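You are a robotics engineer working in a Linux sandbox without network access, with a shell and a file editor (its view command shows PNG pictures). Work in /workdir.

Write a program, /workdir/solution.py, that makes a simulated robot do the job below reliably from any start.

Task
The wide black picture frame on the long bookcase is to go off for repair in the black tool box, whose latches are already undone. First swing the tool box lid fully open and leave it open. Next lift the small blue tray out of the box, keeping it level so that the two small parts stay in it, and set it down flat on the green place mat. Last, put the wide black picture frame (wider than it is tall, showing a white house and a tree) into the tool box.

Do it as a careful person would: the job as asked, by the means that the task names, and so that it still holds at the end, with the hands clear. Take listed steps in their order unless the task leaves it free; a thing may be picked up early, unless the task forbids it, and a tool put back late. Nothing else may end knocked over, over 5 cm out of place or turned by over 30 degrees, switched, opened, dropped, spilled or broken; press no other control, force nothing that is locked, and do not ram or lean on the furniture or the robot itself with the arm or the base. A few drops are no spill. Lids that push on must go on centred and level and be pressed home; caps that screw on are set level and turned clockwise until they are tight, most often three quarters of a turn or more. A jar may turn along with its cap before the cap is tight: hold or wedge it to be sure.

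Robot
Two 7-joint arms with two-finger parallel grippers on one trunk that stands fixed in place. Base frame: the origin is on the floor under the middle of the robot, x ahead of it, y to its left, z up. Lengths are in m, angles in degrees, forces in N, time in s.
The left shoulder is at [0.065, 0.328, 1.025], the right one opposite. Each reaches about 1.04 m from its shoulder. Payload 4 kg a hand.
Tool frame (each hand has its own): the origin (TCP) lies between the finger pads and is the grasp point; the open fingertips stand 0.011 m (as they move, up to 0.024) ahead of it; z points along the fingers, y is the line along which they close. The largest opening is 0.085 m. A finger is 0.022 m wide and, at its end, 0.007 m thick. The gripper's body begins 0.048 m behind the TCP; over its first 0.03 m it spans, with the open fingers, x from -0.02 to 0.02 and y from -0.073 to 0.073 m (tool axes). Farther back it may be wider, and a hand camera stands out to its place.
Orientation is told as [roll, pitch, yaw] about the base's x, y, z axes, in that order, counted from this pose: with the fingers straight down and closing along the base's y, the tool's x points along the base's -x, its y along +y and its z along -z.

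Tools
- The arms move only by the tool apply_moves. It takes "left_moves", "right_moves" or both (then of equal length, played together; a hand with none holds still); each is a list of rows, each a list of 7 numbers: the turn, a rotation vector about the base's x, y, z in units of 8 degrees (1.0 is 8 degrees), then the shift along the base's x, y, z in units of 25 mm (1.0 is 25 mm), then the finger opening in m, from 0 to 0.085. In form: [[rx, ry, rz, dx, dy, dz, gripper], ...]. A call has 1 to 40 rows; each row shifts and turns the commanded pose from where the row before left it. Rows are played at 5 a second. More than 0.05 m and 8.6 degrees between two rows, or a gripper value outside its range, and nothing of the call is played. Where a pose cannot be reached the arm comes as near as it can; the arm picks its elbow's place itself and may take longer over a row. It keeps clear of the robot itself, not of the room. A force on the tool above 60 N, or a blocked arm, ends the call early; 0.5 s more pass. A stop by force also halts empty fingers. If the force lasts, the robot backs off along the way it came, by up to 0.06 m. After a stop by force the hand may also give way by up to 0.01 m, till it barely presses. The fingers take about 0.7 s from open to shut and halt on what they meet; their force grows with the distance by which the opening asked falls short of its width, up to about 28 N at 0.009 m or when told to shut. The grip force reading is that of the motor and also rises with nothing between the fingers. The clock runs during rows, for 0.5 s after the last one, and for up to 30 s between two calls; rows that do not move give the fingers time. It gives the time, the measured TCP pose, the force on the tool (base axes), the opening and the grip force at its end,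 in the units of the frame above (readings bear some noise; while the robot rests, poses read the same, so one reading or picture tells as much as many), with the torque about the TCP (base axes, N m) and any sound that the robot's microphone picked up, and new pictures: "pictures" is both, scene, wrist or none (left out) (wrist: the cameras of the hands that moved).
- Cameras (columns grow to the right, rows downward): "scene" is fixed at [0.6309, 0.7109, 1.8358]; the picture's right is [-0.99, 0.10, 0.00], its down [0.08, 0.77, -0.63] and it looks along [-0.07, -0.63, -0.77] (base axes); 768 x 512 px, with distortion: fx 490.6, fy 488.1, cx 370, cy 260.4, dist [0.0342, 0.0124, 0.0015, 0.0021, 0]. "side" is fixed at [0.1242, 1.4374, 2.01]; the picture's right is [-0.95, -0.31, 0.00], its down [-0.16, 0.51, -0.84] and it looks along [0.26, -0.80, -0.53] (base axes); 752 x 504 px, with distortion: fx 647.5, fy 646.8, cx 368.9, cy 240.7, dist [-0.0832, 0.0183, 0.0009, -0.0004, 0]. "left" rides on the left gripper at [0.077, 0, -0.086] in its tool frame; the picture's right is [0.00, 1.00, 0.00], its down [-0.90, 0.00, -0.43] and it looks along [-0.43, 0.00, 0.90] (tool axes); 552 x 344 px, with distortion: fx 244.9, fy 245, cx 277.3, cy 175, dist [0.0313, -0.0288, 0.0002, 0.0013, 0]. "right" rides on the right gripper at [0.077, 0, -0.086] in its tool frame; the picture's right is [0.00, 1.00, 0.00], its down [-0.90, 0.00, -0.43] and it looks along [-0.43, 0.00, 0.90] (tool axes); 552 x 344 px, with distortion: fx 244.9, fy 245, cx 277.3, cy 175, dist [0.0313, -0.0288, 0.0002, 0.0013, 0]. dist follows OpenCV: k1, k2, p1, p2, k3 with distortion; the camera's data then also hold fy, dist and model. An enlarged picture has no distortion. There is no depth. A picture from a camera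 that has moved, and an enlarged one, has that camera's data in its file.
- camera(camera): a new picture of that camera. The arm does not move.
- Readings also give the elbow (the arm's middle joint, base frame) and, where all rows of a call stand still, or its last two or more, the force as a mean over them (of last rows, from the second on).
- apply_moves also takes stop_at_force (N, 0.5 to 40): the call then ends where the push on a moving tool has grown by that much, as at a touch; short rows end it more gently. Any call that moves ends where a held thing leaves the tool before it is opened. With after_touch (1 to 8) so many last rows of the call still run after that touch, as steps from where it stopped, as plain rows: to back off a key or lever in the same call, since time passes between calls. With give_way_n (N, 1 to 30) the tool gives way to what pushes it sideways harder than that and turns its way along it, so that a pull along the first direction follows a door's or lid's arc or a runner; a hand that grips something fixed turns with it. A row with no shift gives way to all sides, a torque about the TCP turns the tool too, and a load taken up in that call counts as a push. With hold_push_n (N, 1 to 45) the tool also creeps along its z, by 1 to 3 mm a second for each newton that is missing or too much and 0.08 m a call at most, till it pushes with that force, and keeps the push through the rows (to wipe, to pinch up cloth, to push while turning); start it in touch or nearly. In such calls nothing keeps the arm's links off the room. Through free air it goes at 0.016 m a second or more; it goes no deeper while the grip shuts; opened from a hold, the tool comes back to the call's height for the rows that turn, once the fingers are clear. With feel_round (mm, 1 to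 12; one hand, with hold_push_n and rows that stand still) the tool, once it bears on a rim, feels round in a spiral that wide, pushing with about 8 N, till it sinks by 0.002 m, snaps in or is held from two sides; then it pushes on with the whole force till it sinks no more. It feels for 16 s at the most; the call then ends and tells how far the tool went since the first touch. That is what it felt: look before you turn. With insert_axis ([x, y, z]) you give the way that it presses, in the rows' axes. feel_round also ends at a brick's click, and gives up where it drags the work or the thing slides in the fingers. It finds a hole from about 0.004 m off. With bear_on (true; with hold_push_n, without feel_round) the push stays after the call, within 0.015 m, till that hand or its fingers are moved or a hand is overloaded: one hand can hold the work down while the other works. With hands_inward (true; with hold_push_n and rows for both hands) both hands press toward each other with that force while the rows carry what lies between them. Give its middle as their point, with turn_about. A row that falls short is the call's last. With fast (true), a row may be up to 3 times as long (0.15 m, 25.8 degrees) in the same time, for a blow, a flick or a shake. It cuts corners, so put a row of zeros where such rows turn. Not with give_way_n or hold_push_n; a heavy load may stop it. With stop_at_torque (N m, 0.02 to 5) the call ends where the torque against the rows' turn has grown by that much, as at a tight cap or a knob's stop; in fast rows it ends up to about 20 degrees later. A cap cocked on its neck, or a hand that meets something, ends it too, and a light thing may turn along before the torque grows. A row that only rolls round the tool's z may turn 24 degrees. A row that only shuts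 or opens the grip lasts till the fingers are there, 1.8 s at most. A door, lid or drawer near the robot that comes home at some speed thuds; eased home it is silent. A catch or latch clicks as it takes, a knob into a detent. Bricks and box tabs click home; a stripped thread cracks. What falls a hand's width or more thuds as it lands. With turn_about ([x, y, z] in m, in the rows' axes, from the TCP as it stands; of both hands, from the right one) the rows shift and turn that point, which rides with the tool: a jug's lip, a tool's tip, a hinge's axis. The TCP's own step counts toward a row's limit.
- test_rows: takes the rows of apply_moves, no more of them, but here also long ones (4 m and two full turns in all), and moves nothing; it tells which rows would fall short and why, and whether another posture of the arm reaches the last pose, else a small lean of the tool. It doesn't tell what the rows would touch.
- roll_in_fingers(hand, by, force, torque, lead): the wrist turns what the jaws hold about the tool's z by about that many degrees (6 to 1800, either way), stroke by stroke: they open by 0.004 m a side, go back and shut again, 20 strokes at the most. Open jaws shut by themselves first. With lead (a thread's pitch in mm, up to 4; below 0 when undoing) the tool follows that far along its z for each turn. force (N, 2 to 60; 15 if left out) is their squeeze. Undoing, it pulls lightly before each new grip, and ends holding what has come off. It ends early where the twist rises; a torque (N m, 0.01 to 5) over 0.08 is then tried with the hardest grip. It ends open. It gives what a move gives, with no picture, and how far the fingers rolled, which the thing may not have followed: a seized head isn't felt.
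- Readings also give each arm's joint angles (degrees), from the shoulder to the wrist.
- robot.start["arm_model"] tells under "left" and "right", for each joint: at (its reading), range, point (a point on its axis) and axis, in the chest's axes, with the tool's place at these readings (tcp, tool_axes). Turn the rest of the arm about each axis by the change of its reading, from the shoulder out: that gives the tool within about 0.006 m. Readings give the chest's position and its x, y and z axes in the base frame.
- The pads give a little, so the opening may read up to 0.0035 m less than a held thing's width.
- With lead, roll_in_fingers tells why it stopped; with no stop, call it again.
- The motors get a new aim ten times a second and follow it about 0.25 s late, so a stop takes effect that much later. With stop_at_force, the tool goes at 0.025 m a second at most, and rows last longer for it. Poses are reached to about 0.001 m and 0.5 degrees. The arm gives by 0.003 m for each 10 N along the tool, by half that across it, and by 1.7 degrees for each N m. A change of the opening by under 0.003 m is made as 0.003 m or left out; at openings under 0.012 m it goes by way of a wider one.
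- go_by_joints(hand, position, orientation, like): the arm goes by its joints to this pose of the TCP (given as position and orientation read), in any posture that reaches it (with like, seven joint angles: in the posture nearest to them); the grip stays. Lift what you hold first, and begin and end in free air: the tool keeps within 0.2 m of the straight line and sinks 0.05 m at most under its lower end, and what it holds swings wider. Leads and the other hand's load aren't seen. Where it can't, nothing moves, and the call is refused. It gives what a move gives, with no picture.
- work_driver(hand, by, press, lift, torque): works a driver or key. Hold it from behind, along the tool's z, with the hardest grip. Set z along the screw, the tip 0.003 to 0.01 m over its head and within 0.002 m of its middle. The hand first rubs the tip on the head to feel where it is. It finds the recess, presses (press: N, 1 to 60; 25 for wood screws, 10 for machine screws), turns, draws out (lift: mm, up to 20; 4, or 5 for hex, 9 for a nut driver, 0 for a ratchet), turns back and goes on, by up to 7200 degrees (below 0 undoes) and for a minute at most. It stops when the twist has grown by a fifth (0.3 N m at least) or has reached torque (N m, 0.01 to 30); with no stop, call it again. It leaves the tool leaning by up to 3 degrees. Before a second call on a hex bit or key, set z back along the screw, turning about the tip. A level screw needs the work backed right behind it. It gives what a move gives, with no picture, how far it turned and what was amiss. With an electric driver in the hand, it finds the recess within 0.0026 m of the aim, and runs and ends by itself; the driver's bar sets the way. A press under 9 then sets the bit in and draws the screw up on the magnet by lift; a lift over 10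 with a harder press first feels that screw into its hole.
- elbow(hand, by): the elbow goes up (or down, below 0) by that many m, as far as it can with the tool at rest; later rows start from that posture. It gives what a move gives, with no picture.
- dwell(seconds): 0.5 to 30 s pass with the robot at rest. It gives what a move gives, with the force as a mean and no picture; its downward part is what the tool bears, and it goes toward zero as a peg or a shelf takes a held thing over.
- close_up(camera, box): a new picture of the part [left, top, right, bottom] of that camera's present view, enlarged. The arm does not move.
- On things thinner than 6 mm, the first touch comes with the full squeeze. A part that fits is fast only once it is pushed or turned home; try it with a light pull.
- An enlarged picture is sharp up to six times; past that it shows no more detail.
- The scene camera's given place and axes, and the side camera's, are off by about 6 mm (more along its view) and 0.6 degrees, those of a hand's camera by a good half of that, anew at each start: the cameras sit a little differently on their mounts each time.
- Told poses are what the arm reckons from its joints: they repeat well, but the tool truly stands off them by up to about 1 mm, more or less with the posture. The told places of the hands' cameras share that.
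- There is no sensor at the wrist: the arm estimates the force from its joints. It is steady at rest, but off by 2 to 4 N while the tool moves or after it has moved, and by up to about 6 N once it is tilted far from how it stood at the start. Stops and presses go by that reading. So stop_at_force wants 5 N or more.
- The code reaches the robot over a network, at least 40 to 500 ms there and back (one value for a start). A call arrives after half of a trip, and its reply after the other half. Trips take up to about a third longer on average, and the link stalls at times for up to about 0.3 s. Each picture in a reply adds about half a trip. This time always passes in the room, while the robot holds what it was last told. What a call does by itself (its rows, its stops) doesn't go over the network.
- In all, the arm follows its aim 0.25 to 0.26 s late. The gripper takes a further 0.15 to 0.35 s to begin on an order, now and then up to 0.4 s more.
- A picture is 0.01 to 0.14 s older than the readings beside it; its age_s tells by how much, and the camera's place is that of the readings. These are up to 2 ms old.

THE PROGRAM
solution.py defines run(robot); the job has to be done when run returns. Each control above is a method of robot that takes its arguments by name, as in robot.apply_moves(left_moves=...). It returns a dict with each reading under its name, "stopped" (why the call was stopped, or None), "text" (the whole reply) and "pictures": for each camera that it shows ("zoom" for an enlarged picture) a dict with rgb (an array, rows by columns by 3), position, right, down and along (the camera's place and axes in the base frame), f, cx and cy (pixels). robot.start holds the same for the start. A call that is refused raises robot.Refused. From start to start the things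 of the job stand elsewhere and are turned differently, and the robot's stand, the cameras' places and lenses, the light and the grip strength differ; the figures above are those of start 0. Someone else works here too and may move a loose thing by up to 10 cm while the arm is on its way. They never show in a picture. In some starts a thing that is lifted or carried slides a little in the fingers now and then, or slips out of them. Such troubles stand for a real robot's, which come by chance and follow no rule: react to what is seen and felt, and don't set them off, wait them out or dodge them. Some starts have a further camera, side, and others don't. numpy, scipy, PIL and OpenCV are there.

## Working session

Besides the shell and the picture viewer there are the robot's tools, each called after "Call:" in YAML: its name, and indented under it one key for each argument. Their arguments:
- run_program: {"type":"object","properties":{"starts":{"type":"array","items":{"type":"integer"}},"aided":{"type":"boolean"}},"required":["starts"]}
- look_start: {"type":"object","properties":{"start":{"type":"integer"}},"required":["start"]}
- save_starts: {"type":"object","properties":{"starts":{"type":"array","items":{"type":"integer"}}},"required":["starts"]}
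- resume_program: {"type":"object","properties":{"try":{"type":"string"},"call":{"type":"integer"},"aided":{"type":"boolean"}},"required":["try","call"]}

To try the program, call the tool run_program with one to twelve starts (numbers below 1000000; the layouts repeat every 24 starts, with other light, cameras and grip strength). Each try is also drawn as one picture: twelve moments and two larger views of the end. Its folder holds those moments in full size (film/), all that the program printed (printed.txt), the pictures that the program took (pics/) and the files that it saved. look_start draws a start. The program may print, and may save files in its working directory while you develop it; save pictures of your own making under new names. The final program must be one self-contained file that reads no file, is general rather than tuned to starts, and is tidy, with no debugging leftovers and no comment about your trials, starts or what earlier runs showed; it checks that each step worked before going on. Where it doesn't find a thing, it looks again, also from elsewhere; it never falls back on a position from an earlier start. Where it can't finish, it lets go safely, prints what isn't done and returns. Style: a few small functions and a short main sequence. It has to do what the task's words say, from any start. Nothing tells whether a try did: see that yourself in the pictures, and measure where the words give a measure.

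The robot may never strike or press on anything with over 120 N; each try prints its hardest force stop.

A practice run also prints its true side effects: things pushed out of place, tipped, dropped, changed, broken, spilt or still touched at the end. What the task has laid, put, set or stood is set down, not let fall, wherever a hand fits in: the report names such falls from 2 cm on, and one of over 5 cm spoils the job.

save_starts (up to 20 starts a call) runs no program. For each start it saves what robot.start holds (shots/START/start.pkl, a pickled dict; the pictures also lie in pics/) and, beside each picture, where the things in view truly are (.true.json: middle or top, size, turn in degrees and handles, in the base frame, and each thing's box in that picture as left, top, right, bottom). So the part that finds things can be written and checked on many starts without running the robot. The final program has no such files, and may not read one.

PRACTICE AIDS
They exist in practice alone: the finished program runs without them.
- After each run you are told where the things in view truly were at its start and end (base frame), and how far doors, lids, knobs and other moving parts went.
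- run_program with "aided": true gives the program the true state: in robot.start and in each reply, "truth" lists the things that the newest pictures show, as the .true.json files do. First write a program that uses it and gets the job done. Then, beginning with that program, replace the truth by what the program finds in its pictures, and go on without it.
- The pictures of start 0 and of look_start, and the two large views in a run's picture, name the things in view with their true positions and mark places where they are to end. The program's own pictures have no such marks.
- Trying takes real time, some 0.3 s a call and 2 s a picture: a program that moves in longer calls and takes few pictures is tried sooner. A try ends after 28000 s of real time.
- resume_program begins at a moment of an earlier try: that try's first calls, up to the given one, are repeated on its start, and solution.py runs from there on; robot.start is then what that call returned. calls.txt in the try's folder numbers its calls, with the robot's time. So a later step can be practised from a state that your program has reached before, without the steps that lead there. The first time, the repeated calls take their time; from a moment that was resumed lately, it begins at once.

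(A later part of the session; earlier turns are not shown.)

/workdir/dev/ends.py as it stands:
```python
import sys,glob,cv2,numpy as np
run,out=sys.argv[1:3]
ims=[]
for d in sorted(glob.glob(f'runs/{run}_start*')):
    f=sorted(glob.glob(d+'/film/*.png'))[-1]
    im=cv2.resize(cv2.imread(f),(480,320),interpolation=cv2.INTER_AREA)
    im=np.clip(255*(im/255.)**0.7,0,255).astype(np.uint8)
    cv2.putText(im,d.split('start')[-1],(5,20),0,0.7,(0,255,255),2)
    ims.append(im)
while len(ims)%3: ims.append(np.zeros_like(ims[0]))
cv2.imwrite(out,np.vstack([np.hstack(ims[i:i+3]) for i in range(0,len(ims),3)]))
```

View /workdir/tmp/n11.png

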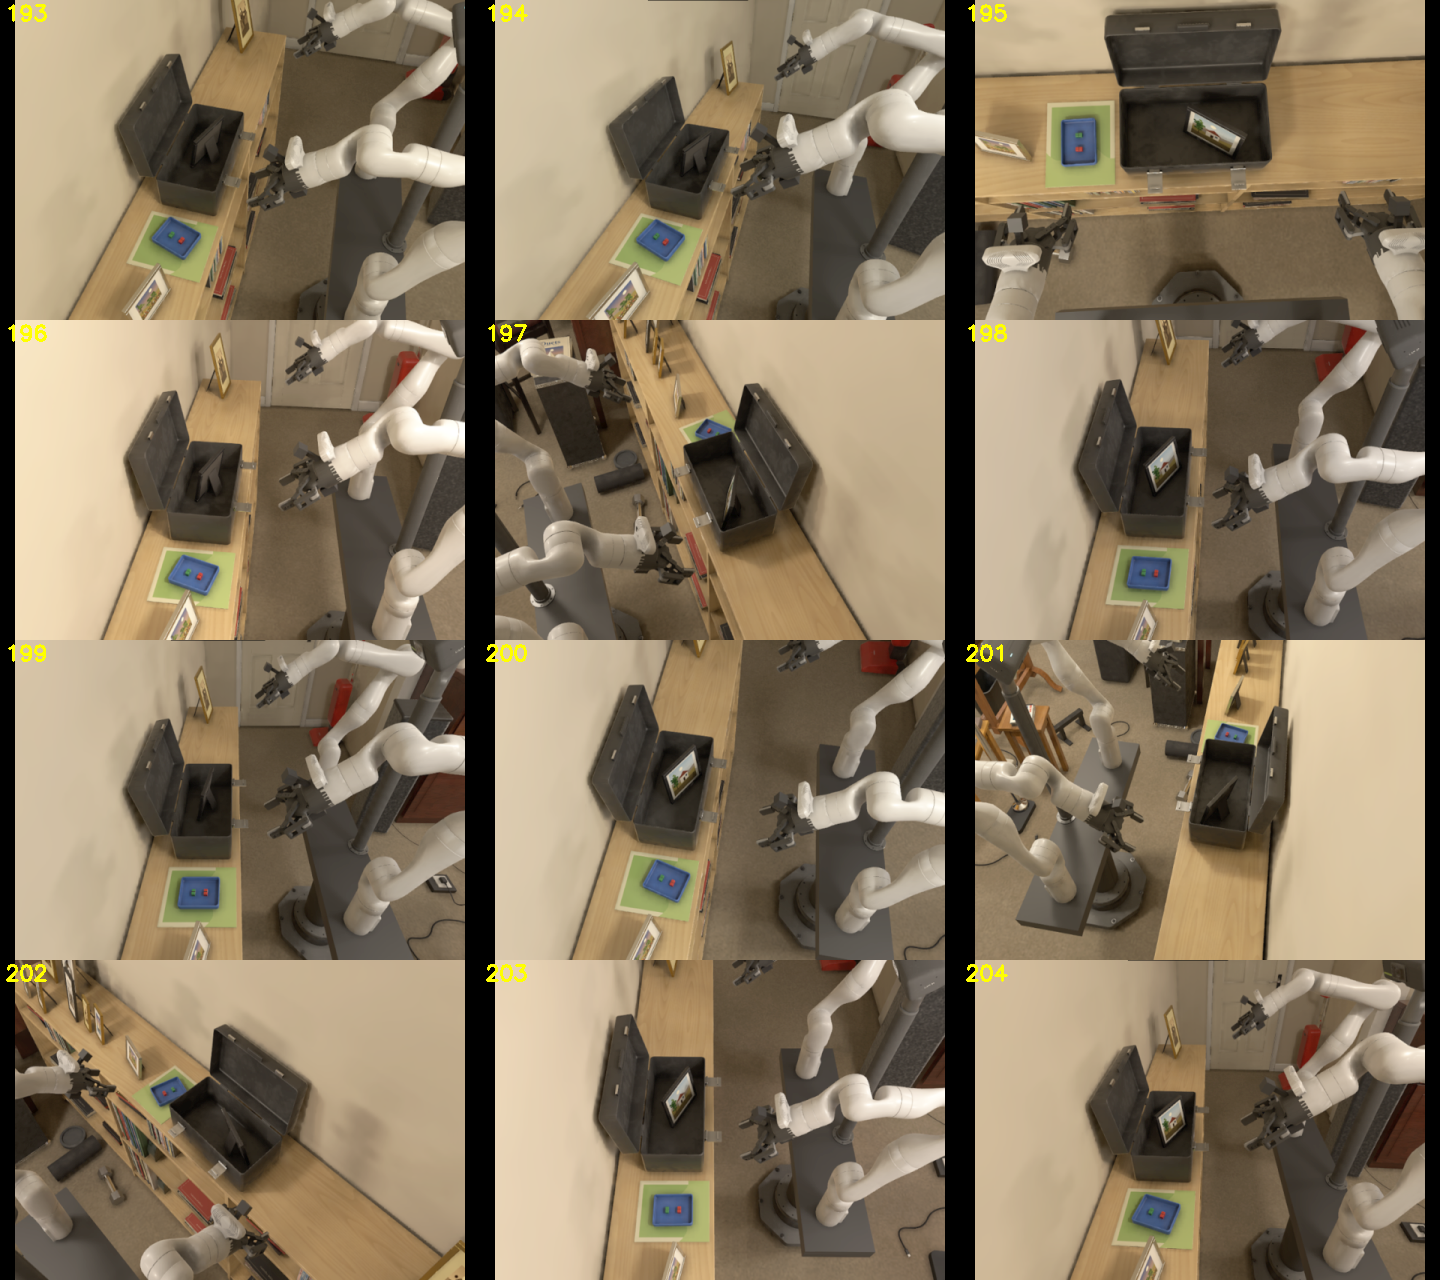

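Call:
run_program:
  starts: [205,206,207,208,209,210,211,212,213,214,215,216]
  aided: false

```text
start 205: the program ran to its end; ended at 221 s after 125 calls; force stops 0; side effects: none; picture: runs/037_start205/film.png
truly, at the start (base frame, m): tool box lid middle [0.627, 0.01, 1.095], turned to -0.0 degrees (shut 0.0, open 100.0); cork place mat middle [0.63, 0.34, 0.931], turned -90.0 degrees; picture frame middle [0.727, -0.3, 1.002], turned 156.0 degrees; tool box left latch middle [0.497, 0.122, 1.02], turned to 90.0 degrees (shut 0.0, open 90.0); tool box right latch middle [0.497, -0.102, 1.02], turned to 90.0 degrees (shut 0.0, open 90.0); picture frame middle [0.625, 0.549, 0.99], turned -104.0 degrees; disc case middle [0.577, 0.327, 0.812], turned -90.0 degrees; disc case middle [0.58, 0.351, 0.812], turned -90.0 degrees; disc case middle [0.578, 0.291, 0.812], turned -90.0 degrees; disc case middle [0.585, 0.339, 0.812], turned -90.0 degrees; disc case middle [0.585, 0.315, 0.812], turned -90.0 degrees; disc case middle [0.583, 0.303, 0.812], turned -90.0 degrees; disc case middle [0.586, 0.279, 0.812], turned -90.0 degrees; disc case middle [0.582, 0.267, 0.812], turned -90.0 degrees; disc case middle [0.579, 0.255, 0.812], turned -90.0 degrees; disc case middle [0.581, 0.243, 0.812], turned -90.0 degrees
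truly, at the end (base frame, m): tool box lid middle [0.798, 0.012, 1.153], turned to 100.0 degrees (shut 0.0, open 100.0); label dish middle [0.625, 0.347, 0.943], turned -2.0 degrees; cork place mat middle [0.63, 0.34, 0.931], turned -90.0 degrees; picture frame middle [0.631, -0.042, 1.006], turned -120.0 degrees; gig box top [0.632, 0.014, 0.934], turned -90.0 degrees; tool box left latch middle [0.5, 0.127, 1.02], turned to 90.0 degrees (shut 0.0, open 90.0); tool box right latch middle [0.499, -0.097, 1.02], turned to 90.0 degrees (shut 0.0, open 90.0); fader cap middle [0.604, 0.348, 0.943], turned -1.0 degrees; fader cap middle [0.644, 0.346, 0.943], turned -2.0 degrees; picture frame middle [0.625, 0.549, 0.99], turned -104.0 degrees
truly, parts that move: tool box lid turns from 0 (shut) to 100 (open) degrees: -0 at the start, -0 to 100 on the way, 100 at the end; tool box left latch turns from 0 (shut) to 90 (open) degrees: 90 at the start, 90 to 90 on the way, 90 at the end; tool box right latch turns from 0 (shut) to 90 (open) degrees: 90 at the start, 90 to 90 on the way, 90 at the end
Done.

start 206: the program ran to its end; ended at 222 s after 122 calls; force stops 0; side effects: none; picture: runs/037_start206/film.png
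truly, at the start (base frame, m): tool box lid middle [0.677, 0.01, 1.095], turned to -0.0 degrees (shut 0.0, open 100.0); cork place mat middle [0.68, 0.34, 0.931], turned -90.0 degrees; picture frame middle [0.683, -0.334, 1.002], turned -177.0 degrees; tool box left latch middle [0.547, 0.122, 1.02], turned to 90.0 degrees (shut 0.0, open 90.0); tool box right latch middle [0.547, -0.102, 1.02], turned to 90.0 degrees (shut 0.0, open 90.0); picture frame middle [0.675, 0.549, 0.99], turned -104.0 degrees; disc case middle [0.627, 0.327, 0.812], turned -90.0 degrees; disc case middle [0.63, 0.351, 0.812], turned -90.0 degrees; disc case middle [0.628, 0.291, 0.812], turned -90.0 degrees; disc case middle [0.635, 0.339, 0.812], turned -90.0 degrees; disc case middle [0.633, 0.303, 0.812], turned -90.0 degrees; disc case middle [0.635, 0.315, 0.812], turned -90.0 degrees; disc case middle [0.632, 0.267, 0.812], turned -90.0 degrees; disc case middle [0.636, 0.279, 0.812], turned -90.0 degrees; disc case middle [0.629, 0.255, 0.812], turned -90.0 degrees; disc case middle [0.631, 0.243, 0.812], turned -90.0 degrees
truly, at the end (base frame, m): tool box lid middle [0.847, 0.01, 1.153], turned to 100.0 degrees (shut 0.0, open 100.0); label dish middle [0.674, 0.325, 0.943], turned -16.0 degrees; cork place mat middle [0.68, 0.34, 0.931], turned -90.0 degrees; picture frame middle [0.678, -0.047, 1.006], turned -121.0 degrees; gig box top [0.681, 0.01, 0.934], turned -90.0 degrees; tool box left latch middle [0.548, 0.122, 1.02], turned to 90.0 degrees (shut 0.0, open 90.0); tool box right latch middle [0.549, -0.102, 1.02], turned to 90.0 degrees (shut 0.0, open 90.0); fader cap middle [0.654, 0.331, 0.943], turned -16.0 degrees; fader cap middle [0.693, 0.32, 0.943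], turned -16.0 degrees; picture frame middle [0.675, 0.549, 0.99], turned -104.0 degrees
truly, parts that move: tool box lid turns from 0 (shut) to 100 (open) degrees: -0 at the start, -0 to 100 on the way, 100 at the end; tool box left latch turns from 0 (shut) to 90 (open) degrees: 90 at the start, 90 to 90 on the way, 90 at the end; tool box right latch turns from 0 (shut) to 90 (open) degrees: 90 at the start, 90 to 90 on the way, 90 at the end
Done.

start 207: the program ran to its end; ended at 212 s after 125 calls; force stops 0; side effects: none; picture: runs/037_start207/film.png
truly, at the start (base frame, m): tool box lid middle [0.627, 0.06, 1.095], turned to -0.0 degrees (shut 0.0, open 100.0); cork place mat middle [0.63, 0.39, 0.931], turned -90.0 degrees; picture frame middle [0.58, -0.342, 1.002], turned 164.0 degrees; tool box left latch middle [0.497, 0.172, 1.02], turned to 90.0 degrees (shut 0.0, open 90.0); tool box right latch middle [0.497, -0.052, 1.02], turned to 90.0 degrees (shut 0.0, open 90.0); disc case middle [0.578, 0.341, 0.812], turned -90.0 degrees; disc case middle [0.577, 0.377, 0.812], turned -90.0 degrees; disc case middle [0.579, 0.305, 0.812], turned -90.0 degrees; disc case middle [0.582, 0.317, 0.812], turned -90.0 degrees; disc case middle [0.583, 0.353, 0.812], turned -90.0 degrees; disc case middle [0.581, 0.293, 0.812], turned -90.0 degrees; disc case middle [0.586, 0.329, 0.812], turned -90.0 degrees; disc case middle [0.585, 0.365, 0.812], turned -90.0 degrees; disc case middle [0.579, 0.269, 0.812], turned -90.0 degrees; disc case middle [0.58, 0.401, 0.812], turned -90.0 degrees; disc case middle [0.585, 0.389, 0.812], turned -90.0 degrees
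truly, at the end (base frame, m): tool box lid middle [0.798, 0.059, 1.153], turned to 100.0 degrees (shut 0.0, open 100.0); label dish middle [0.626, 0.389, 0.943], turned 0.0 degrees; cork place mat middle [0.63, 0.39, 0.931], turned -90.0 degrees; picture frame middle [0.633, 0.006, 1.006], turned -120.0 degrees; gig box top [0.633, 0.058, 0.934], turned -90.0 degrees; tool box left latch middle [0.499, 0.169, 1.02], turned to 90.0 degrees (shut 0.0, open 90.0); tool box right latch middle [0.5, -0.055, 1.02], turned to 90.0 degrees (shut 0.0, open 90.0); fader cap middle [0.606, 0.389, 0.943], turned 0.0 degrees; fader cap middle [0.646, 0.389, 0.943], turned 0.0 degrees; picture frame middle [0.625, 0.599, 0.99], turned -104.0 degrees
truly, parts that move: tool box lid turns from 0 (shut) to 100 (open) degrees: -0 at the start, -0 to 100 on the way, 100 at the end; tool box left latch turns from 0 (shut) to 90 (open) degrees: 90 at the start, 90 to 90 on the way, 90 at the end; tool box right latch turns from 0 (shut) to 90 (open) degrees: 90 at the start, 90 to 90 on the way, 90 at the end
Done.

start 208: the program ran to its end; ended at 252 s after 129 calls; force stops 0; side effects: none; picture: runs/037_start208/film.png
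truly, at the start (base frame, m): tool box lid middle [0.677, 0.01, 1.095], turned to -0.0 degrees (shut 0.0, open 100.0); cork place mat middle [0.68, 0.34, 0.931], turned -90.0 degrees; picture frame middle [0.804, -0.291, 1.002], turned 122.0 degrees; tool box left latch middle [0.547, 0.122, 1.02], turned to 90.0 degrees (shut 0.0, open 90.0); tool box right latch middle [0.547, -0.102, 1.02], turned to 90.0 degrees (shut 0.0, open 90.0); picture frame middle [0.675, 0.549, 0.99], turned -104.0 degrees; disc case middle [0.627, 0.327, 0.812], turned -90.0 degrees; disc case middle [0.63, 0.351, 0.812], turned -90.0 degrees; disc case middle [0.628, 0.291, 0.812], turned -90.0 degrees; disc case middle [0.635, 0.339, 0.812], turned -90.0 degrees; disc case middle [0.633, 0.303, 0.812], turned -90.0 degrees; disc case middle [0.635, 0.315, 0.812], turned -90.0 degrees; disc case middle [0.632, 0.267, 0.812], turned -90.0 degrees; disc case middle [0.636, 0.279, 0.812], turned -90.0 degrees; disc case middle [0.629, 0.255, 0.812], turned -90.0 degrees; disc case middle [0.631, 0.243, 0.812], turned -90.0 degrees
truly, at the end (base frame, m): tool box lid middle [0.848, 0.01, 1.153], turned to 100.0 degrees (shut 0.0, open 100.0); label dish middle [0.679, 0.345, 0.943], turned -15.0 degrees; cork place mat middle [0.68, 0.34, 0.931], turned -90.0 degrees; picture frame middle [0.678, -0.045, 1.006], turned -121.0 degrees; gig box top [0.682, 0.012, 0.934], turned -91.0 degrees; tool box left latch middle [0.551, 0.125, 1.02], turned to 90.0 degrees (shut 0.0, open 90.0); tool box right latch middle [0.548, -0.099, 1.02], turned to 90.0 degrees (shut 0.0, open 90.0); fader cap middle [0.659, 0.35, 0.943], turned -14.0 degrees; fader cap middle [0.698, 0.34, 0.943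], turned -14.0 degrees; picture frame middle [0.675, 0.549, 0.99], turned -104.0 degrees
truly, parts that move: tool box lid turns from 0 (shut) to 100 (open) degrees: -0 at the start, -0 to 100 on the way, 100 at the end; tool box left latch turns from 0 (shut) to 90 (open) degrees: 90 at the start, 90 to 90 on the way, 90 at the end; tool box right latch turns from 0 (shut) to 90 (open) degrees: 90 at the start, 90 to 90 on the way, 90 at the end
Done.

start 209: the program ran to its end; ended at 337 s after 164 calls; force stops 0; side effects: none; picture: runs/037_start209/film.png
truly, at the start (base frame, m): tool box lid middle [0.627, 0.06, 1.095], turned to -0.0 degrees (shut 0.0, open 100.0); cork place mat middle [0.63, 0.39, 0.931], turned -90.0 degrees; picture frame middle [0.559, -0.321, 1.002], turned 131.0 degrees; tool box left latch middle [0.497, 0.172, 1.02], turned to 90.0 degrees (shut 0.0, open 90.0); tool box right latch middle [0.497, -0.052, 1.02], turned to 90.0 degrees (shut 0.0, open 90.0); disc case middle [0.578, 0.341, 0.812], turned -90.0 degrees; disc case middle [0.577, 0.377, 0.812], turned -90.0 degrees; disc case middle [0.579, 0.305, 0.812], turned -90.0 degrees; disc case middle [0.582, 0.317, 0.812], turned -90.0 degrees; disc case middle [0.583, 0.353, 0.812], turned -90.0 degrees; disc case middle [0.581, 0.293, 0.812], turned -90.0 degrees; disc case middle [0.586, 0.329, 0.812], turned -90.0 degrees; disc case middle [0.585, 0.365, 0.812], turned -90.0 degrees; disc case middle [0.579, 0.269, 0.812], turned -90.0 degrees; disc case middle [0.58, 0.401, 0.812], turned -90.0 degrees; disc case middle [0.585, 0.389, 0.812], turned -90.0 degrees
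truly, at the end (base frame, m): tool box lid middle [0.796, 0.059, 1.153], turned to 100.0 degrees (shut 0.0, open 100.0); label dish middle [0.628, 0.389, 0.943], turned 1.0 degrees; cork place mat middle [0.63, 0.39, 0.931], turned -90.0 degrees; picture frame middle [0.628, -0.001, 1.006], turned -120.0 degrees; gig box top [0.631, 0.059, 0.934], turned -90.0 degrees; tool box left latch middle [0.498, 0.171, 1.02], turned to 90.0 degrees (shut 0.0, open 90.0); fader cap middle [0.608, 0.388, 0.943], turned 2.0 degrees; tool box right latch middle [0.498, -0.053, 1.02], turned to 90.0 degrees (shut 0.0, open 90.0); fader cap middle [0.648, 0.389, 0.943], turned 1.0 degrees; picture frame middle [0.625, 0.599, 0.99], turned -104.0 degrees; tool box middle [0.629, 0.059, 0.994], turned -90.0 degrees
truly, parts that move: tool box lid turns from 0 (shut) to 100 (open) degrees: -0 at the start, -0 to 100 on the way, 100 at the end; tool box left latch turns from 0 (shut) to 90 (open) degrees: 90 at the start, 90 to 90 on the way, 90 at the end; tool box right latch turns from 0 (shut) to 90 (open) degrees: 90 at the start, 90 to 90 on the way, 90 at the end
stow_frame: the right hand did not get there (stopped in row 13 (right hand): the held thing left the tool; the commanded pose is now the measured one)
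Done.

start 210: the program ran to its end; ended at 215 s after 125 calls; force stops 0; side effects: none; picture: runs/037_start210/film.png
truly, at the start (base frame, m): tool box lid middle [0.627, 0.01, 1.095], turned to -0.0 degrees (shut 0.0, open 100.0); cork place mat middle [0.63, 0.34, 0.931], turned -90.0 degrees; picture frame middle [0.673, -0.332, 1.002], turned -40.0 degrees; tool box left latch middle [0.497, 0.122, 1.02], turned to 90.0 degrees (shut 0.0, open 90.0); tool box right latch middle [0.497, -0.102, 1.02], turned to 90.0 degrees (shut 0.0, open 90.0); picture frame middle [0.625, 0.549, 0.99], turned -104.0 degrees; disc case middle [0.577, 0.327, 0.812], turned -90.0 degrees; disc case middle [0.58, 0.351, 0.812], turned -90.0 degrees; disc case middle [0.578, 0.291, 0.812], turned -90.0 degrees; disc case middle [0.585, 0.339, 0.812], turned -90.0 degrees; disc case middle [0.585, 0.315, 0.812], turned -90.0 degrees; disc case middle [0.583, 0.303, 0.812], turned -90.0 degrees; disc case middle [0.586, 0.279, 0.812], turned -90.0 degrees; disc case middle [0.582, 0.267, 0.812], turned -90.0 degrees; disc case middle [0.579, 0.255, 0.812], turned -90.0 degrees; disc case middle [0.581, 0.243, 0.812], turned -90.0 degrees
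truly, at the end (base frame, m): tool box lid middle [0.799, 0.008, 1.153], turned to 100.0 degrees (shut 0.0, open 100.0); label dish middle [0.628, 0.341, 0.943], turned 0.0 degrees; cork place mat middle [0.63, 0.34, 0.931], turned -90.0 degrees; picture frame middle [0.633, -0.046, 1.006], turned 70.0 degrees; gig box top [0.633, 0.009, 0.934], turned -90.0 degrees; tool box left latch middle [0.501, 0.122, 1.02], turned to 90.0 degrees (shut 0.0, open 90.0); tool box right latch middle [0.5, -0.102, 1.02], turned to 90.0 degrees (shut 0.0, open 90.0); fader cap middle [0.609, 0.34, 0.943], turned 0.0 degrees; fader cap middle [0.648, 0.34, 0.943], turned 0.0 degrees; picture frame middle [0.625, 0.549, 0.99], turned -104.0 degrees
truly, parts that move: tool box lid turns from 0 (shut) to 100 (open) degrees: -0 at the start, -0 to 100 on the way, 100 at the end; tool box left latch turns from 0 (shut) to 90 (open) degrees: 90 at the start, 90 to 90 on the way, 90 at the end; tool box right latch turns from 0 (shut) to 90 (open) degrees: 90 at the start, 90 to 90 on the way, 90 at the end
Done.

start 211: the program ran to its end; ended at 228 s after 125 calls; force stops 0; side effects: none; picture: runs/037_start211/film.png
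truly, at the start (base frame, m): tool box lid middle [0.677, 0.06, 1.095], turned to -0.0 degrees (shut 0.0, open 100.0); cork place mat middle [0.68, 0.39, 0.931], turned -90.0 degrees; picture frame middle [0.638, -0.253, 1.002], turned -15.0 degrees; tool box left latch middle [0.547, 0.172, 1.02], turned to 90.0 degrees (shut 0.0, open 90.0); tool box right latch middle [0.547, -0.052, 1.02], turned to 90.0 degrees (shut 0.0, open 90.0); disc case middle [0.628, 0.341, 0.812], turned -90.0 degrees; disc case middle [0.627, 0.377, 0.812], turned -90.0 degrees; disc case middle [0.629, 0.305, 0.812], turned -90.0 degrees; disc case middle [0.632, 0.317, 0.812], turned -90.0 degrees; disc case middle [0.633, 0.353, 0.812], turned -90.0 degrees; disc case middle [0.631, 0.293, 0.812], turned -90.0 degrees; disc case middle [0.636, 0.329, 0.812], turned -90.0 degrees; disc case middle [0.635, 0.365, 0.812], turned -90.0 degrees; disc case middle [0.629, 0.269, 0.812], turned -90.0 degrees; disc case middle [0.63, 0.401, 0.812], turned -90.0 degrees; disc case middle [0.628, 0.257, 0.812], turned -90.0 degrees
truly, at the end (base frame, m): tool box lid middle [0.846, 0.06, 1.153], turned to 100.0 degrees (shut 0.0, open 100.0); label dish middle [0.674, 0.378, 0.943], turned -15.0 degrees; cork place mat middle [0.68, 0.39, 0.931], turned -90.0 degrees; picture frame middle [0.676, -0.003, 1.006], turned 70.0 degrees; gig box top [0.681, 0.06, 0.934], turned -90.0 degrees; tool box left latch middle [0.548, 0.173, 1.02], turned to 90.0 degrees (shut 0.0, open 90.0); tool box right latch middle [0.548, -0.051, 1.02], turned to 90.0 degrees (shut 0.0, open 90.0); fader cap middle [0.654, 0.383, 0.943], turned -15.0 degrees; fader cap middle [0.693, 0.372, 0.943], turned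 -15.0 degrees
truly, parts that move: tool box lid turns from 0 (shut) to 100 (open) degrees: -0 at the start, -0 to 100 on the way, 100 at the end; tool box left latch turns from 0 (shut) to 90 (open) degrees: 90 at the start, 90 to 90 on the way, 90 at the end; tool box right latch turns from 0 (shut) to 90 (open) degrees: 90 at the start, 90 to 90 on the way, 90 at the end
Done.

start 212: the program ran to its end; ended at 215 s after 123 calls; force stops 0; side effects: none; picture: runs/037_start212/film.png
truly, at the start (base frame, m): tool box lid middle [0.486, -0.472, 1.095], turned to -0.0 degrees (shut 0.0, open 100.0); cork place mat middle [0.721, -0.24, 0.931], turned -135.0 degrees; picture frame middle [0.194, -0.833, 1.002], turned -47.0 degrees; tool box right latch middle [0.315, -0.459, 1.02], turned to 90.0 degrees (shut 0.0, open 90.0); disc case middle [0.098, -0.794, 0.812], turned -135.0 degrees; tape box middle [0.255, -0.695, 0.79], turned -133.0 degrees; disc case middle [0.088, -0.801, 0.812], turned -135.0 degrees; disc case middle [0.079, -0.809, 0.812], turned -135.0 degrees; tape box middle [0.256, -0.692, 0.774], turned -139.0 degrees; disc case middle [0.063, -0.827, 0.812], turned -135.0 degrees; disc case middle [0.056, -0.837, 0.812], turned -135.0 degrees; tape box middle [0.264, -0.695, 0.758], turned -141.0 degrees; disc case middle [0.047, -0.845, 0.812], turned -135.0 degrees; disc case middle [0.038, -0.852, 0.812], turned -135.0 degrees; disc case middle [0.028, -0.86, 0.812], turned -135.0 degrees; tool box middle [0.486, -0.472, 0.994], turned -135.0 degrees
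truly, at the end (base frame, m): tool box lid middle [0.605, -0.593, 1.153], turned to 100.0 degrees (shut 0.0, open 100.0); label dish middle [0.713, -0.239, 0.943], turned -46.0 degrees; cork place mat middle [0.721, -0.24, 0.931], turned -135.0 degrees; picture frame middle [0.488, -0.472, 1.006], turned 45.0 degrees; gig box top [0.488, -0.475, 0.934], turned -135.0 degrees; tool box left latch middle [0.474, -0.302, 1.02], turned to 90.0 degrees (shut 0.0, open 90.0); tool box right latch middle [0.315, -0.46, 1.02], turned to 90.0 degrees (shut 0.0, open 90.0); tool box middle [0.487, -0.474, 0.994], turned -135.0 degrees; fader cap middle [0.699, -0.224, 0.943], turned -46.0 degrees
truly, parts that move: tool box lid turns from 0 (shut) to 100 (open) degrees: -0 at the start, -0 to 100 on the way, 100 at the end; tool box right latch turns from 0 (shut) to 90 (open) degrees: 90 at the start, 90 to 90 on the way, 90 at the end; tool box left latch turns from 0 (shut) to 90 (open) degrees: 90 at the start, 90 to 90 on the way, 90 at the end
Done.

start 213: the program ran to its end; ended at 244 s after 129 calls; force stops 0; side effects: none; picture: runs/037_start213/film.png
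truly, at the start (base frame, m): tool box lid middle [0.627, 0.06, 1.095], turned to -0.0 degrees (shut 0.0, open 100.0); cork place mat middle [0.63, 0.39, 0.931], turned -90.0 degrees; picture frame middle [0.738, -0.348, 1.002], turned 105.0 degrees; tool box left latch middle [0.497, 0.172, 1.02], turned to 90.0 degrees (shut 0.0, open 90.0); tool box right latch middle [0.497, -0.052, 1.02], turned to 90.0 degrees (shut 0.0, open 90.0); disc case middle [0.578, 0.341, 0.812], turned -90.0 degrees; disc case middle [0.577, 0.377, 0.812], turned -90.0 degrees; disc case middle [0.579, 0.305, 0.812], turned -90.0 degrees; disc case middle [0.582, 0.317, 0.812], turned -90.0 degrees; disc case middle [0.583, 0.353, 0.812], turned -90.0 degrees; disc case middle [0.581, 0.293, 0.812], turned -90.0 degrees; disc case middle [0.586, 0.329, 0.812], turned -90.0 degrees; disc case middle [0.585, 0.365, 0.812], turned -90.0 degrees; disc case middle [0.579, 0.269, 0.812], turned -90.0 degrees; disc case middle [0.58, 0.401, 0.812], turned -90.0 degrees; disc case middle [0.585, 0.389, 0.812], turned -90.0 degrees
truly, at the end (base frame, m): tool box lid middle [0.797, 0.058, 1.153], turned to 100.0 degrees (shut 0.0, open 100.0); label dish middle [0.629, 0.391, 0.943], turned 0.0 degrees; cork place mat middle [0.63, 0.39, 0.931], turned -90.0 degrees; picture frame middle [0.625, -0.001, 1.006], turned -121.0 degrees; gig box top [0.632, 0.058, 0.934], turned -90.0 degrees; tool box left latch middle [0.499, 0.171, 1.02], turned to 90.0 degrees (shut 0.0, open 90.0); tool box right latch middle [0.499, -0.053, 1.02], turned to 90.0 degrees (shut 0.0, open 90.0); fader cap middle [0.609, 0.391, 0.943], turned 0.0 degrees; fader cap middle [0.649, 0.391, 0.943], turned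 1.0 degrees; picture frame middle [0.625, 0.599, 0.99], turned -104.0 degrees
truly, parts that move: tool box lid turns from 0 (shut) to 100 (open) degrees: -0 at the start, -0 to 100 on the way, 100 at the end; tool box left latch turns from 0 (shut) to 90 (open) degrees: 90 at the start, 90 to 90 on the way, 90 at the end; tool box right latch turns from 0 (shut) to 90 (open) degrees: 90 at the start, 90 to 90 on the way, 90 at the end
Done.

start 214: the program ran to its end; ended at 227 s after 123 calls; force stops 0; side effects: none; picture: runs/037_start214/film.png
truly, at the start (base frame, m): tool box lid middle [0.677, 0.06, 1.095], turned to -0.0 degrees (shut 0.0, open 100.0); cork place mat middle [0.68, 0.39, 0.931], turned -90.0 degrees; picture frame middle [0.76, -0.38, 1.002], turned -14.0 degrees; tool box left latch middle [0.547, 0.172, 1.02], turned to 90.0 degrees (shut 0.0, open 90.0); tool box right latch middle [0.547, -0.052, 1.02], turned to 90.0 degrees (shut 0.0, open 90.0); disc case middle [0.628, 0.341, 0.812], turned -90.0 degrees; disc case middle [0.627, 0.377, 0.812], turned -90.0 degrees; disc case middle [0.629, 0.305, 0.812], turned -90.0 degrees; disc case middle [0.632, 0.317, 0.812], turned -90.0 degrees; disc case middle [0.633, 0.353, 0.812], turned -90.0 degrees; disc case middle [0.631, 0.293, 0.812], turned -90.0 degrees; disc case middle [0.636, 0.329, 0.812], turned -90.0 degrees; disc case middle [0.635, 0.365, 0.812], turned -90.0 degrees; disc case middle [0.629, 0.269, 0.812], turned -90.0 degrees; disc case middle [0.63, 0.401, 0.812], turned -90.0 degrees; disc case middle [0.628, 0.257, 0.812], turned -90.0 degrees
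truly, at the end (base frame, m): tool box lid middle [0.851, 0.058, 1.153], turned to 100.0 degrees (shut 0.0, open 100.0); label dish middle [0.68, 0.37, 0.943], turned -15.0 degrees; cork place mat middle [0.68, 0.39, 0.931], turned -90.0 degrees; picture frame middle [0.693, 0.016, 1.006], turned 70.0 degrees; gig box top [0.685, 0.059, 0.934], turned -90.0 degrees; tool box left latch middle [0.553, 0.171, 1.02], turned to 90.0 degrees (shut 0.0, open 90.0); tool box right latch middle [0.552, -0.053, 1.02], turned to 90.0 degrees (shut 0.0, open 90.0); fader cap middle [0.66, 0.375, 0.943], turned -14.0 degrees; fader cap middle [0.699, 0.365, 0.943], turned -15.0 degrees
truly, parts that move: tool box lid turns from 0 (shut) to 100 (open) degrees: -0 at the start, -0 to 100 on the way, 100 at the end; tool box left latch turns from 0 (shut) to 90 (open) degrees: 90 at the start, 90 to 90 on the way, 90 at the end; tool box right latch turns from 0 (shut) to 90 (open) degrees: 90 at the start, 90 to 90 on the way, 90 at the end
Done.

start 215: the program ran to its end; ended at 217 s after 122 calls; force stops 0; side effects: none; picture: runs/037_start215/film.png
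truly, at the start (base frame, m): tool box lid middle [0.677, 0.06, 1.095], turned to -0.0 degrees (shut 0.0, open 100.0); cork place mat middle [0.68, 0.39, 0.931], turned -90.0 degrees; picture frame middle [0.728, -0.413, 1.002], turned -63.0 degrees; tool box left latch middle [0.547, 0.172, 1.02], turned to 90.0 degrees (shut 0.0, open 90.0); tool box right latch middle [0.547, -0.052, 1.02], turned to 90.0 degrees (shut 0.0, open 90.0); disc case middle [0.628, 0.341, 0.812], turned -90.0 degrees; disc case middle [0.627, 0.377, 0.812], turned -90.0 degrees; disc case middle [0.629, 0.305, 0.812], turned -90.0 degrees; disc case middle [0.632, 0.317, 0.812], turned -90.0 degrees; disc case middle [0.633, 0.353, 0.812], turned -90.0 degrees; disc case middle [0.631, 0.293, 0.812], turned -90.0 degrees; disc case middle [0.636, 0.329, 0.812], turned -90.0 degrees; disc case middle [0.635, 0.365, 0.812], turned -90.0 degrees; disc case middle [0.629, 0.269, 0.812], turned -90.0 degrees; disc case middle [0.63, 0.401, 0.812], turned -90.0 degrees; disc case middle [0.628, 0.257, 0.812], turned -90.0 degrees
truly, at the end (base frame, m): tool box lid middle [0.852, 0.057, 1.153], turned to 100.0 degrees (shut 0.0, open 100.0); label dish middle [0.682, 0.386, 0.943], turned -14.0 degrees; cork place mat middle [0.68, 0.39, 0.931], turned -90.0 degrees; picture frame middle [0.683, -0.001, 1.006], turned 70.0 degrees; gig box top [0.687, 0.057, 0.934], turned -90.0 degrees; tool box left latch middle [0.554, 0.169, 1.02], turned to 90.0 degrees (shut 0.0, open 90.0); tool box right latch middle [0.554, -0.055, 1.02], turned to 90.0 degrees (shut 0.0, open 90.0); fader cap middle [0.662, 0.391, 0.943], turned -14.0 degrees; fader cap middle [0.701, 0.381, 0.943],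 turned -14.0 degrees
truly, parts that move: tool box lid turns from 0 (shut) to 100 (open) degrees: -0 at the start, -0 to 100 on the way, 100 at the end; tool box left latch turns from 0 (shut) to 90 (open) degrees: 90 at the start, 90 to 90 on the way, 90 at the end; tool box right latch turns from 0 (shut) to 90 (open) degrees: 90 at the start, 90 to 90 on the way, 90 at the end
Done.

start 216: the program ran to its end; ended at 205 s after 123 calls; force stops 0; side effects: none; picture: runs/037_start216/film.png
truly, at the start (base frame, m): tool box lid middle [0.677, 0.01, 1.095], turned to -0.0 degrees (shut 0.0, open 100.0); cork place mat middle [0.68, 0.34, 0.931], turned -90.0 degrees; picture frame middle [0.627, -0.374, 1.002], turned 37.0 degrees; tool box left latch middle [0.547, 0.122, 1.02], turned to 90.0 degrees (shut 0.0, open 90.0); tool box right latch middle [0.547, -0.102, 1.02], turned to 90.0 degrees (shut 0.0, open 90.0); picture frame middle [0.675, 0.549, 0.99], turned -104.0 degrees; disc case middle [0.627, 0.327, 0.812], turned -90.0 degrees; disc case middle [0.63, 0.351, 0.812], turned -90.0 degrees; disc case middle [0.628, 0.291, 0.812], turned -90.0 degrees; disc case middle [0.635, 0.339, 0.812], turned -90.0 degrees; disc case middle [0.633, 0.303, 0.812], turned -90.0 degrees; disc case middle [0.635, 0.315, 0.812], turned -90.0 degrees; disc case middle [0.632, 0.267, 0.812], turned -90.0 degrees; disc case middle [0.636, 0.279, 0.812], turned -90.0 degrees; disc case middle [0.629, 0.255, 0.812], turned -90.0 degrees; disc case middle [0.631, 0.243, 0.812], turned -90.0 degrees
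truly, at the end (base frame, m): tool box lid middle [0.846, 0.01, 1.153], turned to 100.0 degrees (shut 0.0, open 100.0); label dish middle [0.677, 0.334, 0.943], turned -16.0 degrees; cork place mat middle [0.68, 0.34, 0.931], turned -90.0 degrees; picture frame middle [0.68, -0.046, 1.006], turned 70.0 degrees; gig box top [0.68, 0.01, 0.934], turned -90.0 degrees; tool box left latch middle [0.548, 0.122, 1.02], turned to 90.0 degrees (shut 0.0, open 90.0); tool box right latch middle [0.548, -0.102, 1.02], turned to 90.0 degrees (shut 0.0, open 90.0); fader cap middle [0.658, 0.339, 0.943], turned -16.0 degrees; fader cap middle [0.696, 0.328, 0.943], turned -16.0 degrees; picture frame middle [0.675, 0.549, 0.99], turned -104.0 degrees
truly, parts that move: tool box lid turns from 0 (shut) to 100 (open) degrees: -0 at the start, -0 to 100 on the way, 100 at the end; tool box left latch turns from 0 (shut) to 90 (open) degrees: 90 at the start, 90 to 90 on the way, 90 at the end; tool box right latch turns from 0 (shut) to 90 (open) degrees: 90 at the start, 90 to 90 on the way, 90 at the end
Done.
```

```bash
cd /workdir; cmp solution.py runs/037_start216/solution.py && echo same; python3 dev/ends.py 037 tmp/n12.png; python3 - <<'E'
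import cv2,glob,numpy as np
ims=[]
for d in ('036_start197','037_start212'):
    fs=sorted(glob.glob(f'runs/{d}/pics/*_left.png')+glob.glob(f'runs/{d}/pics/*_right.png'))
    ims.append(np.hstack([cv2.imread(f) for f in fs[-2:]]))
cv2.imwrite('tmp/n13.png',np.clip(255*(np.vstack(ims)/255.)**0.7,0,255).astype(np.uint8))
E
```

```text
same
```

View /workdir/tmp/n12.png

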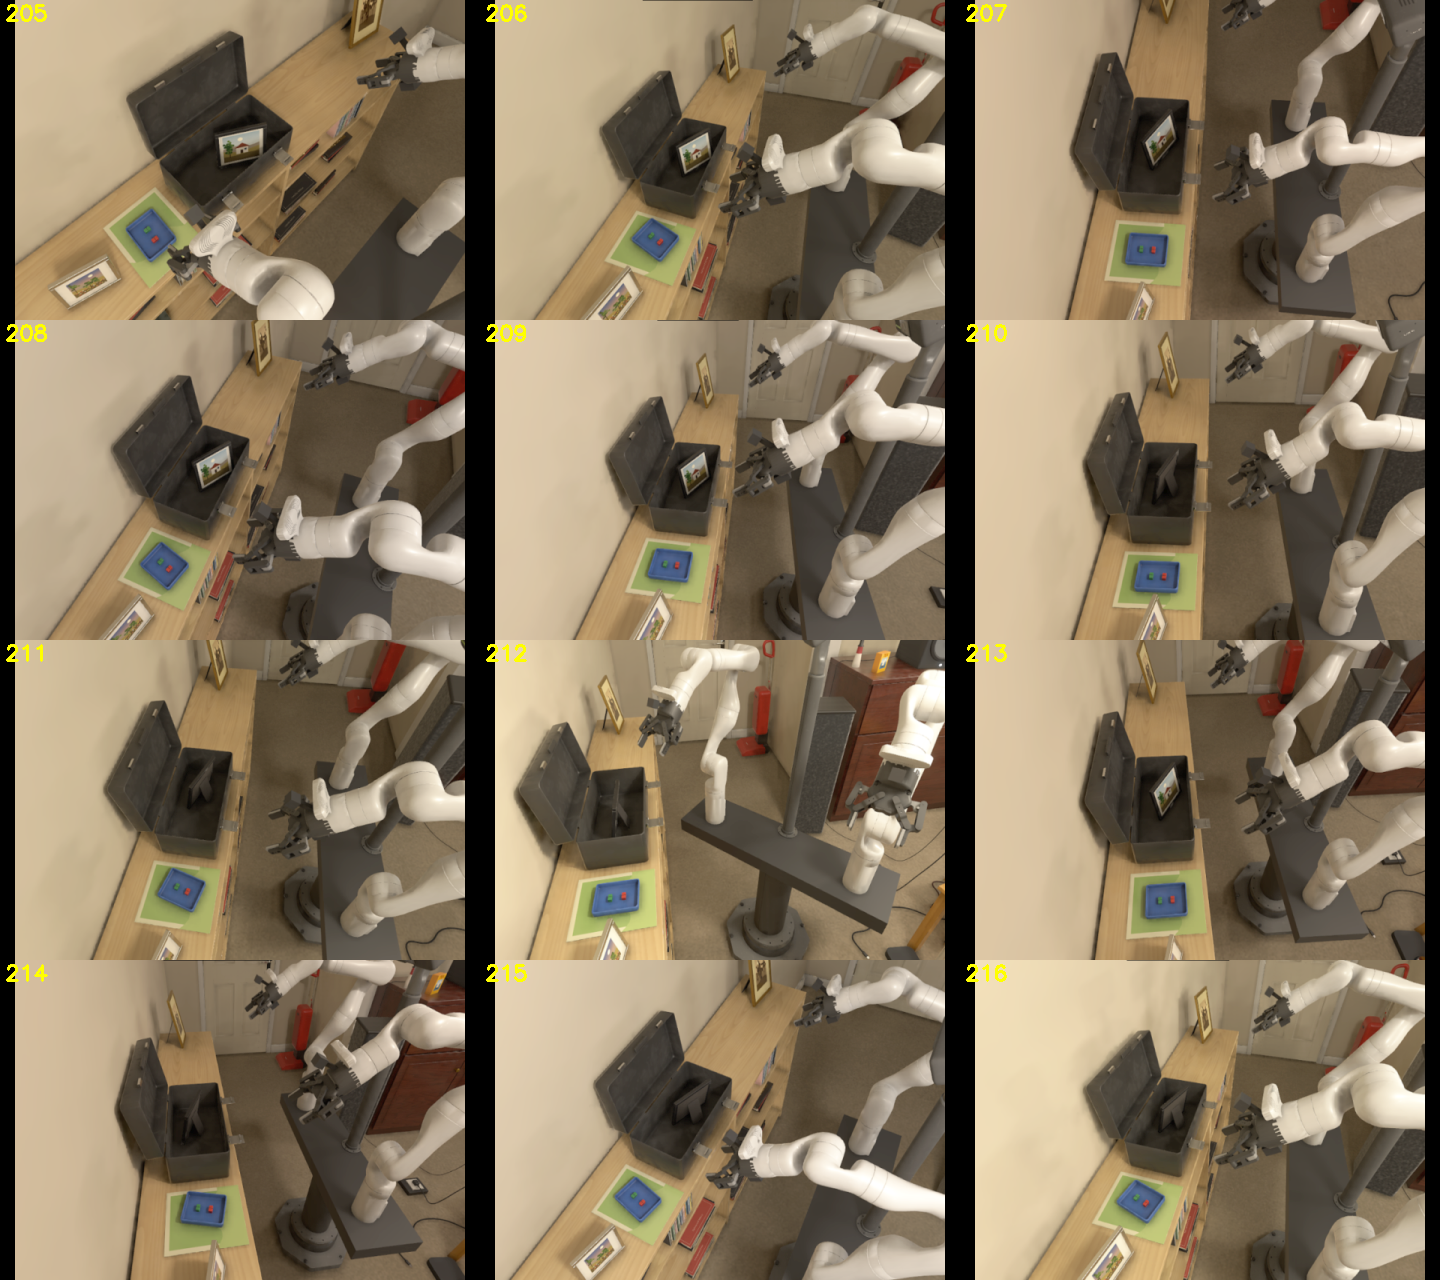

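View /workdir/tmp/n13.png

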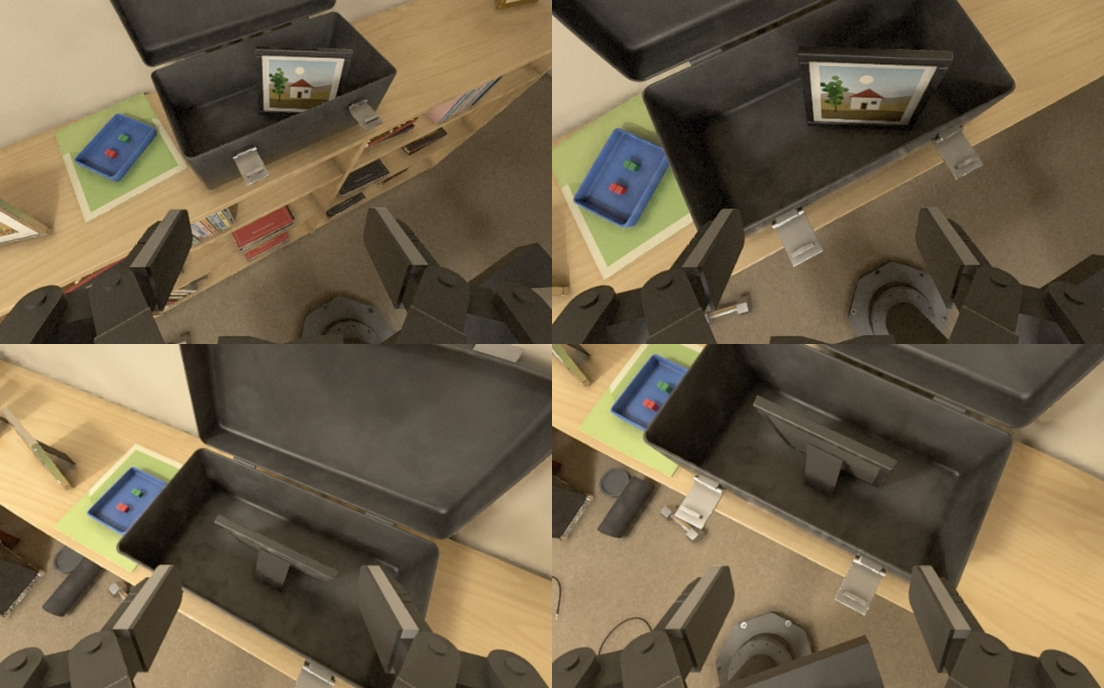

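View /workdir/runs/037_start209/film.png

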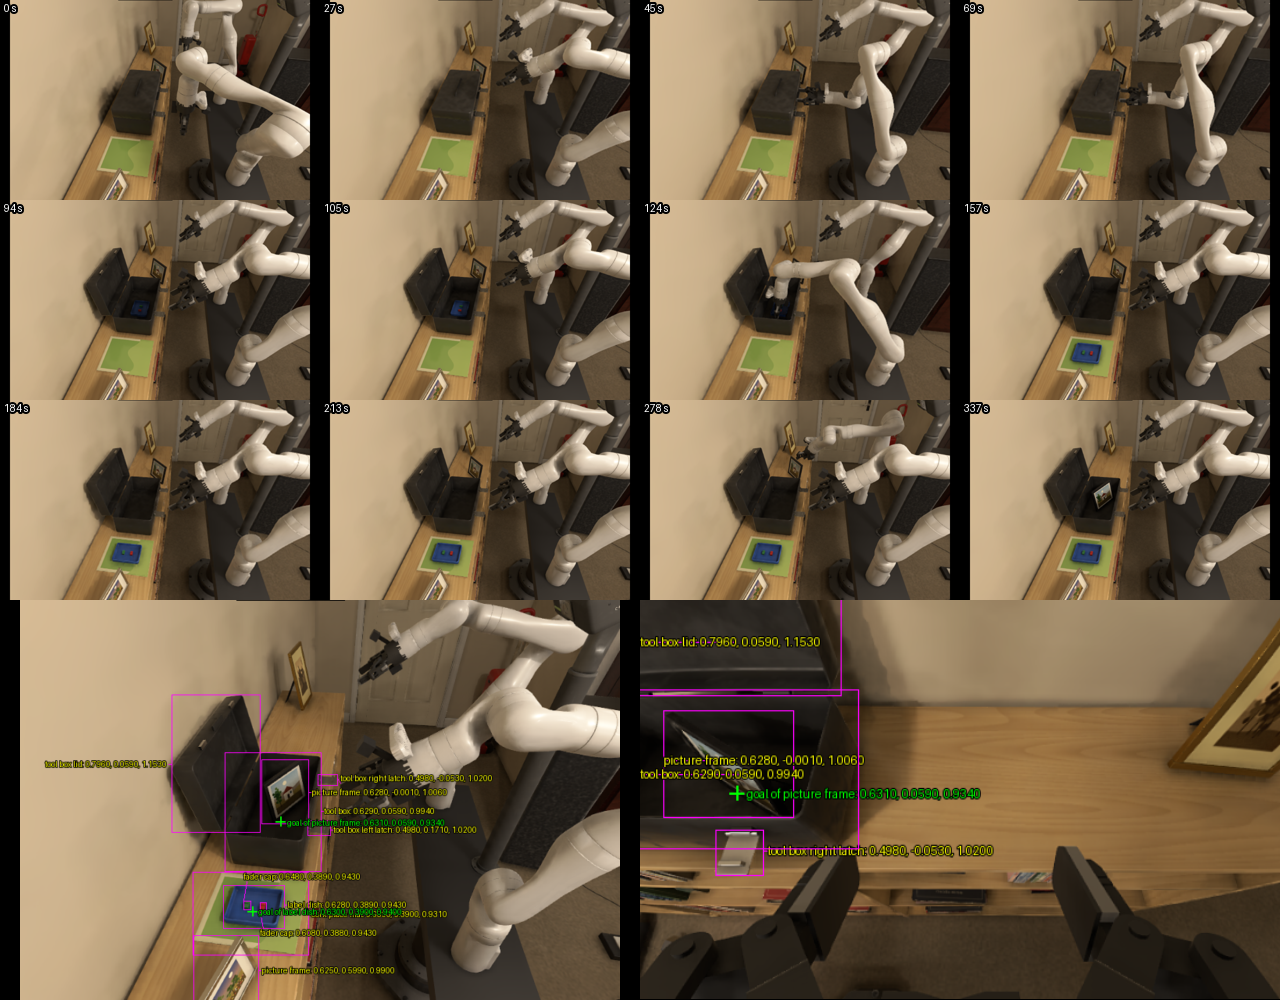

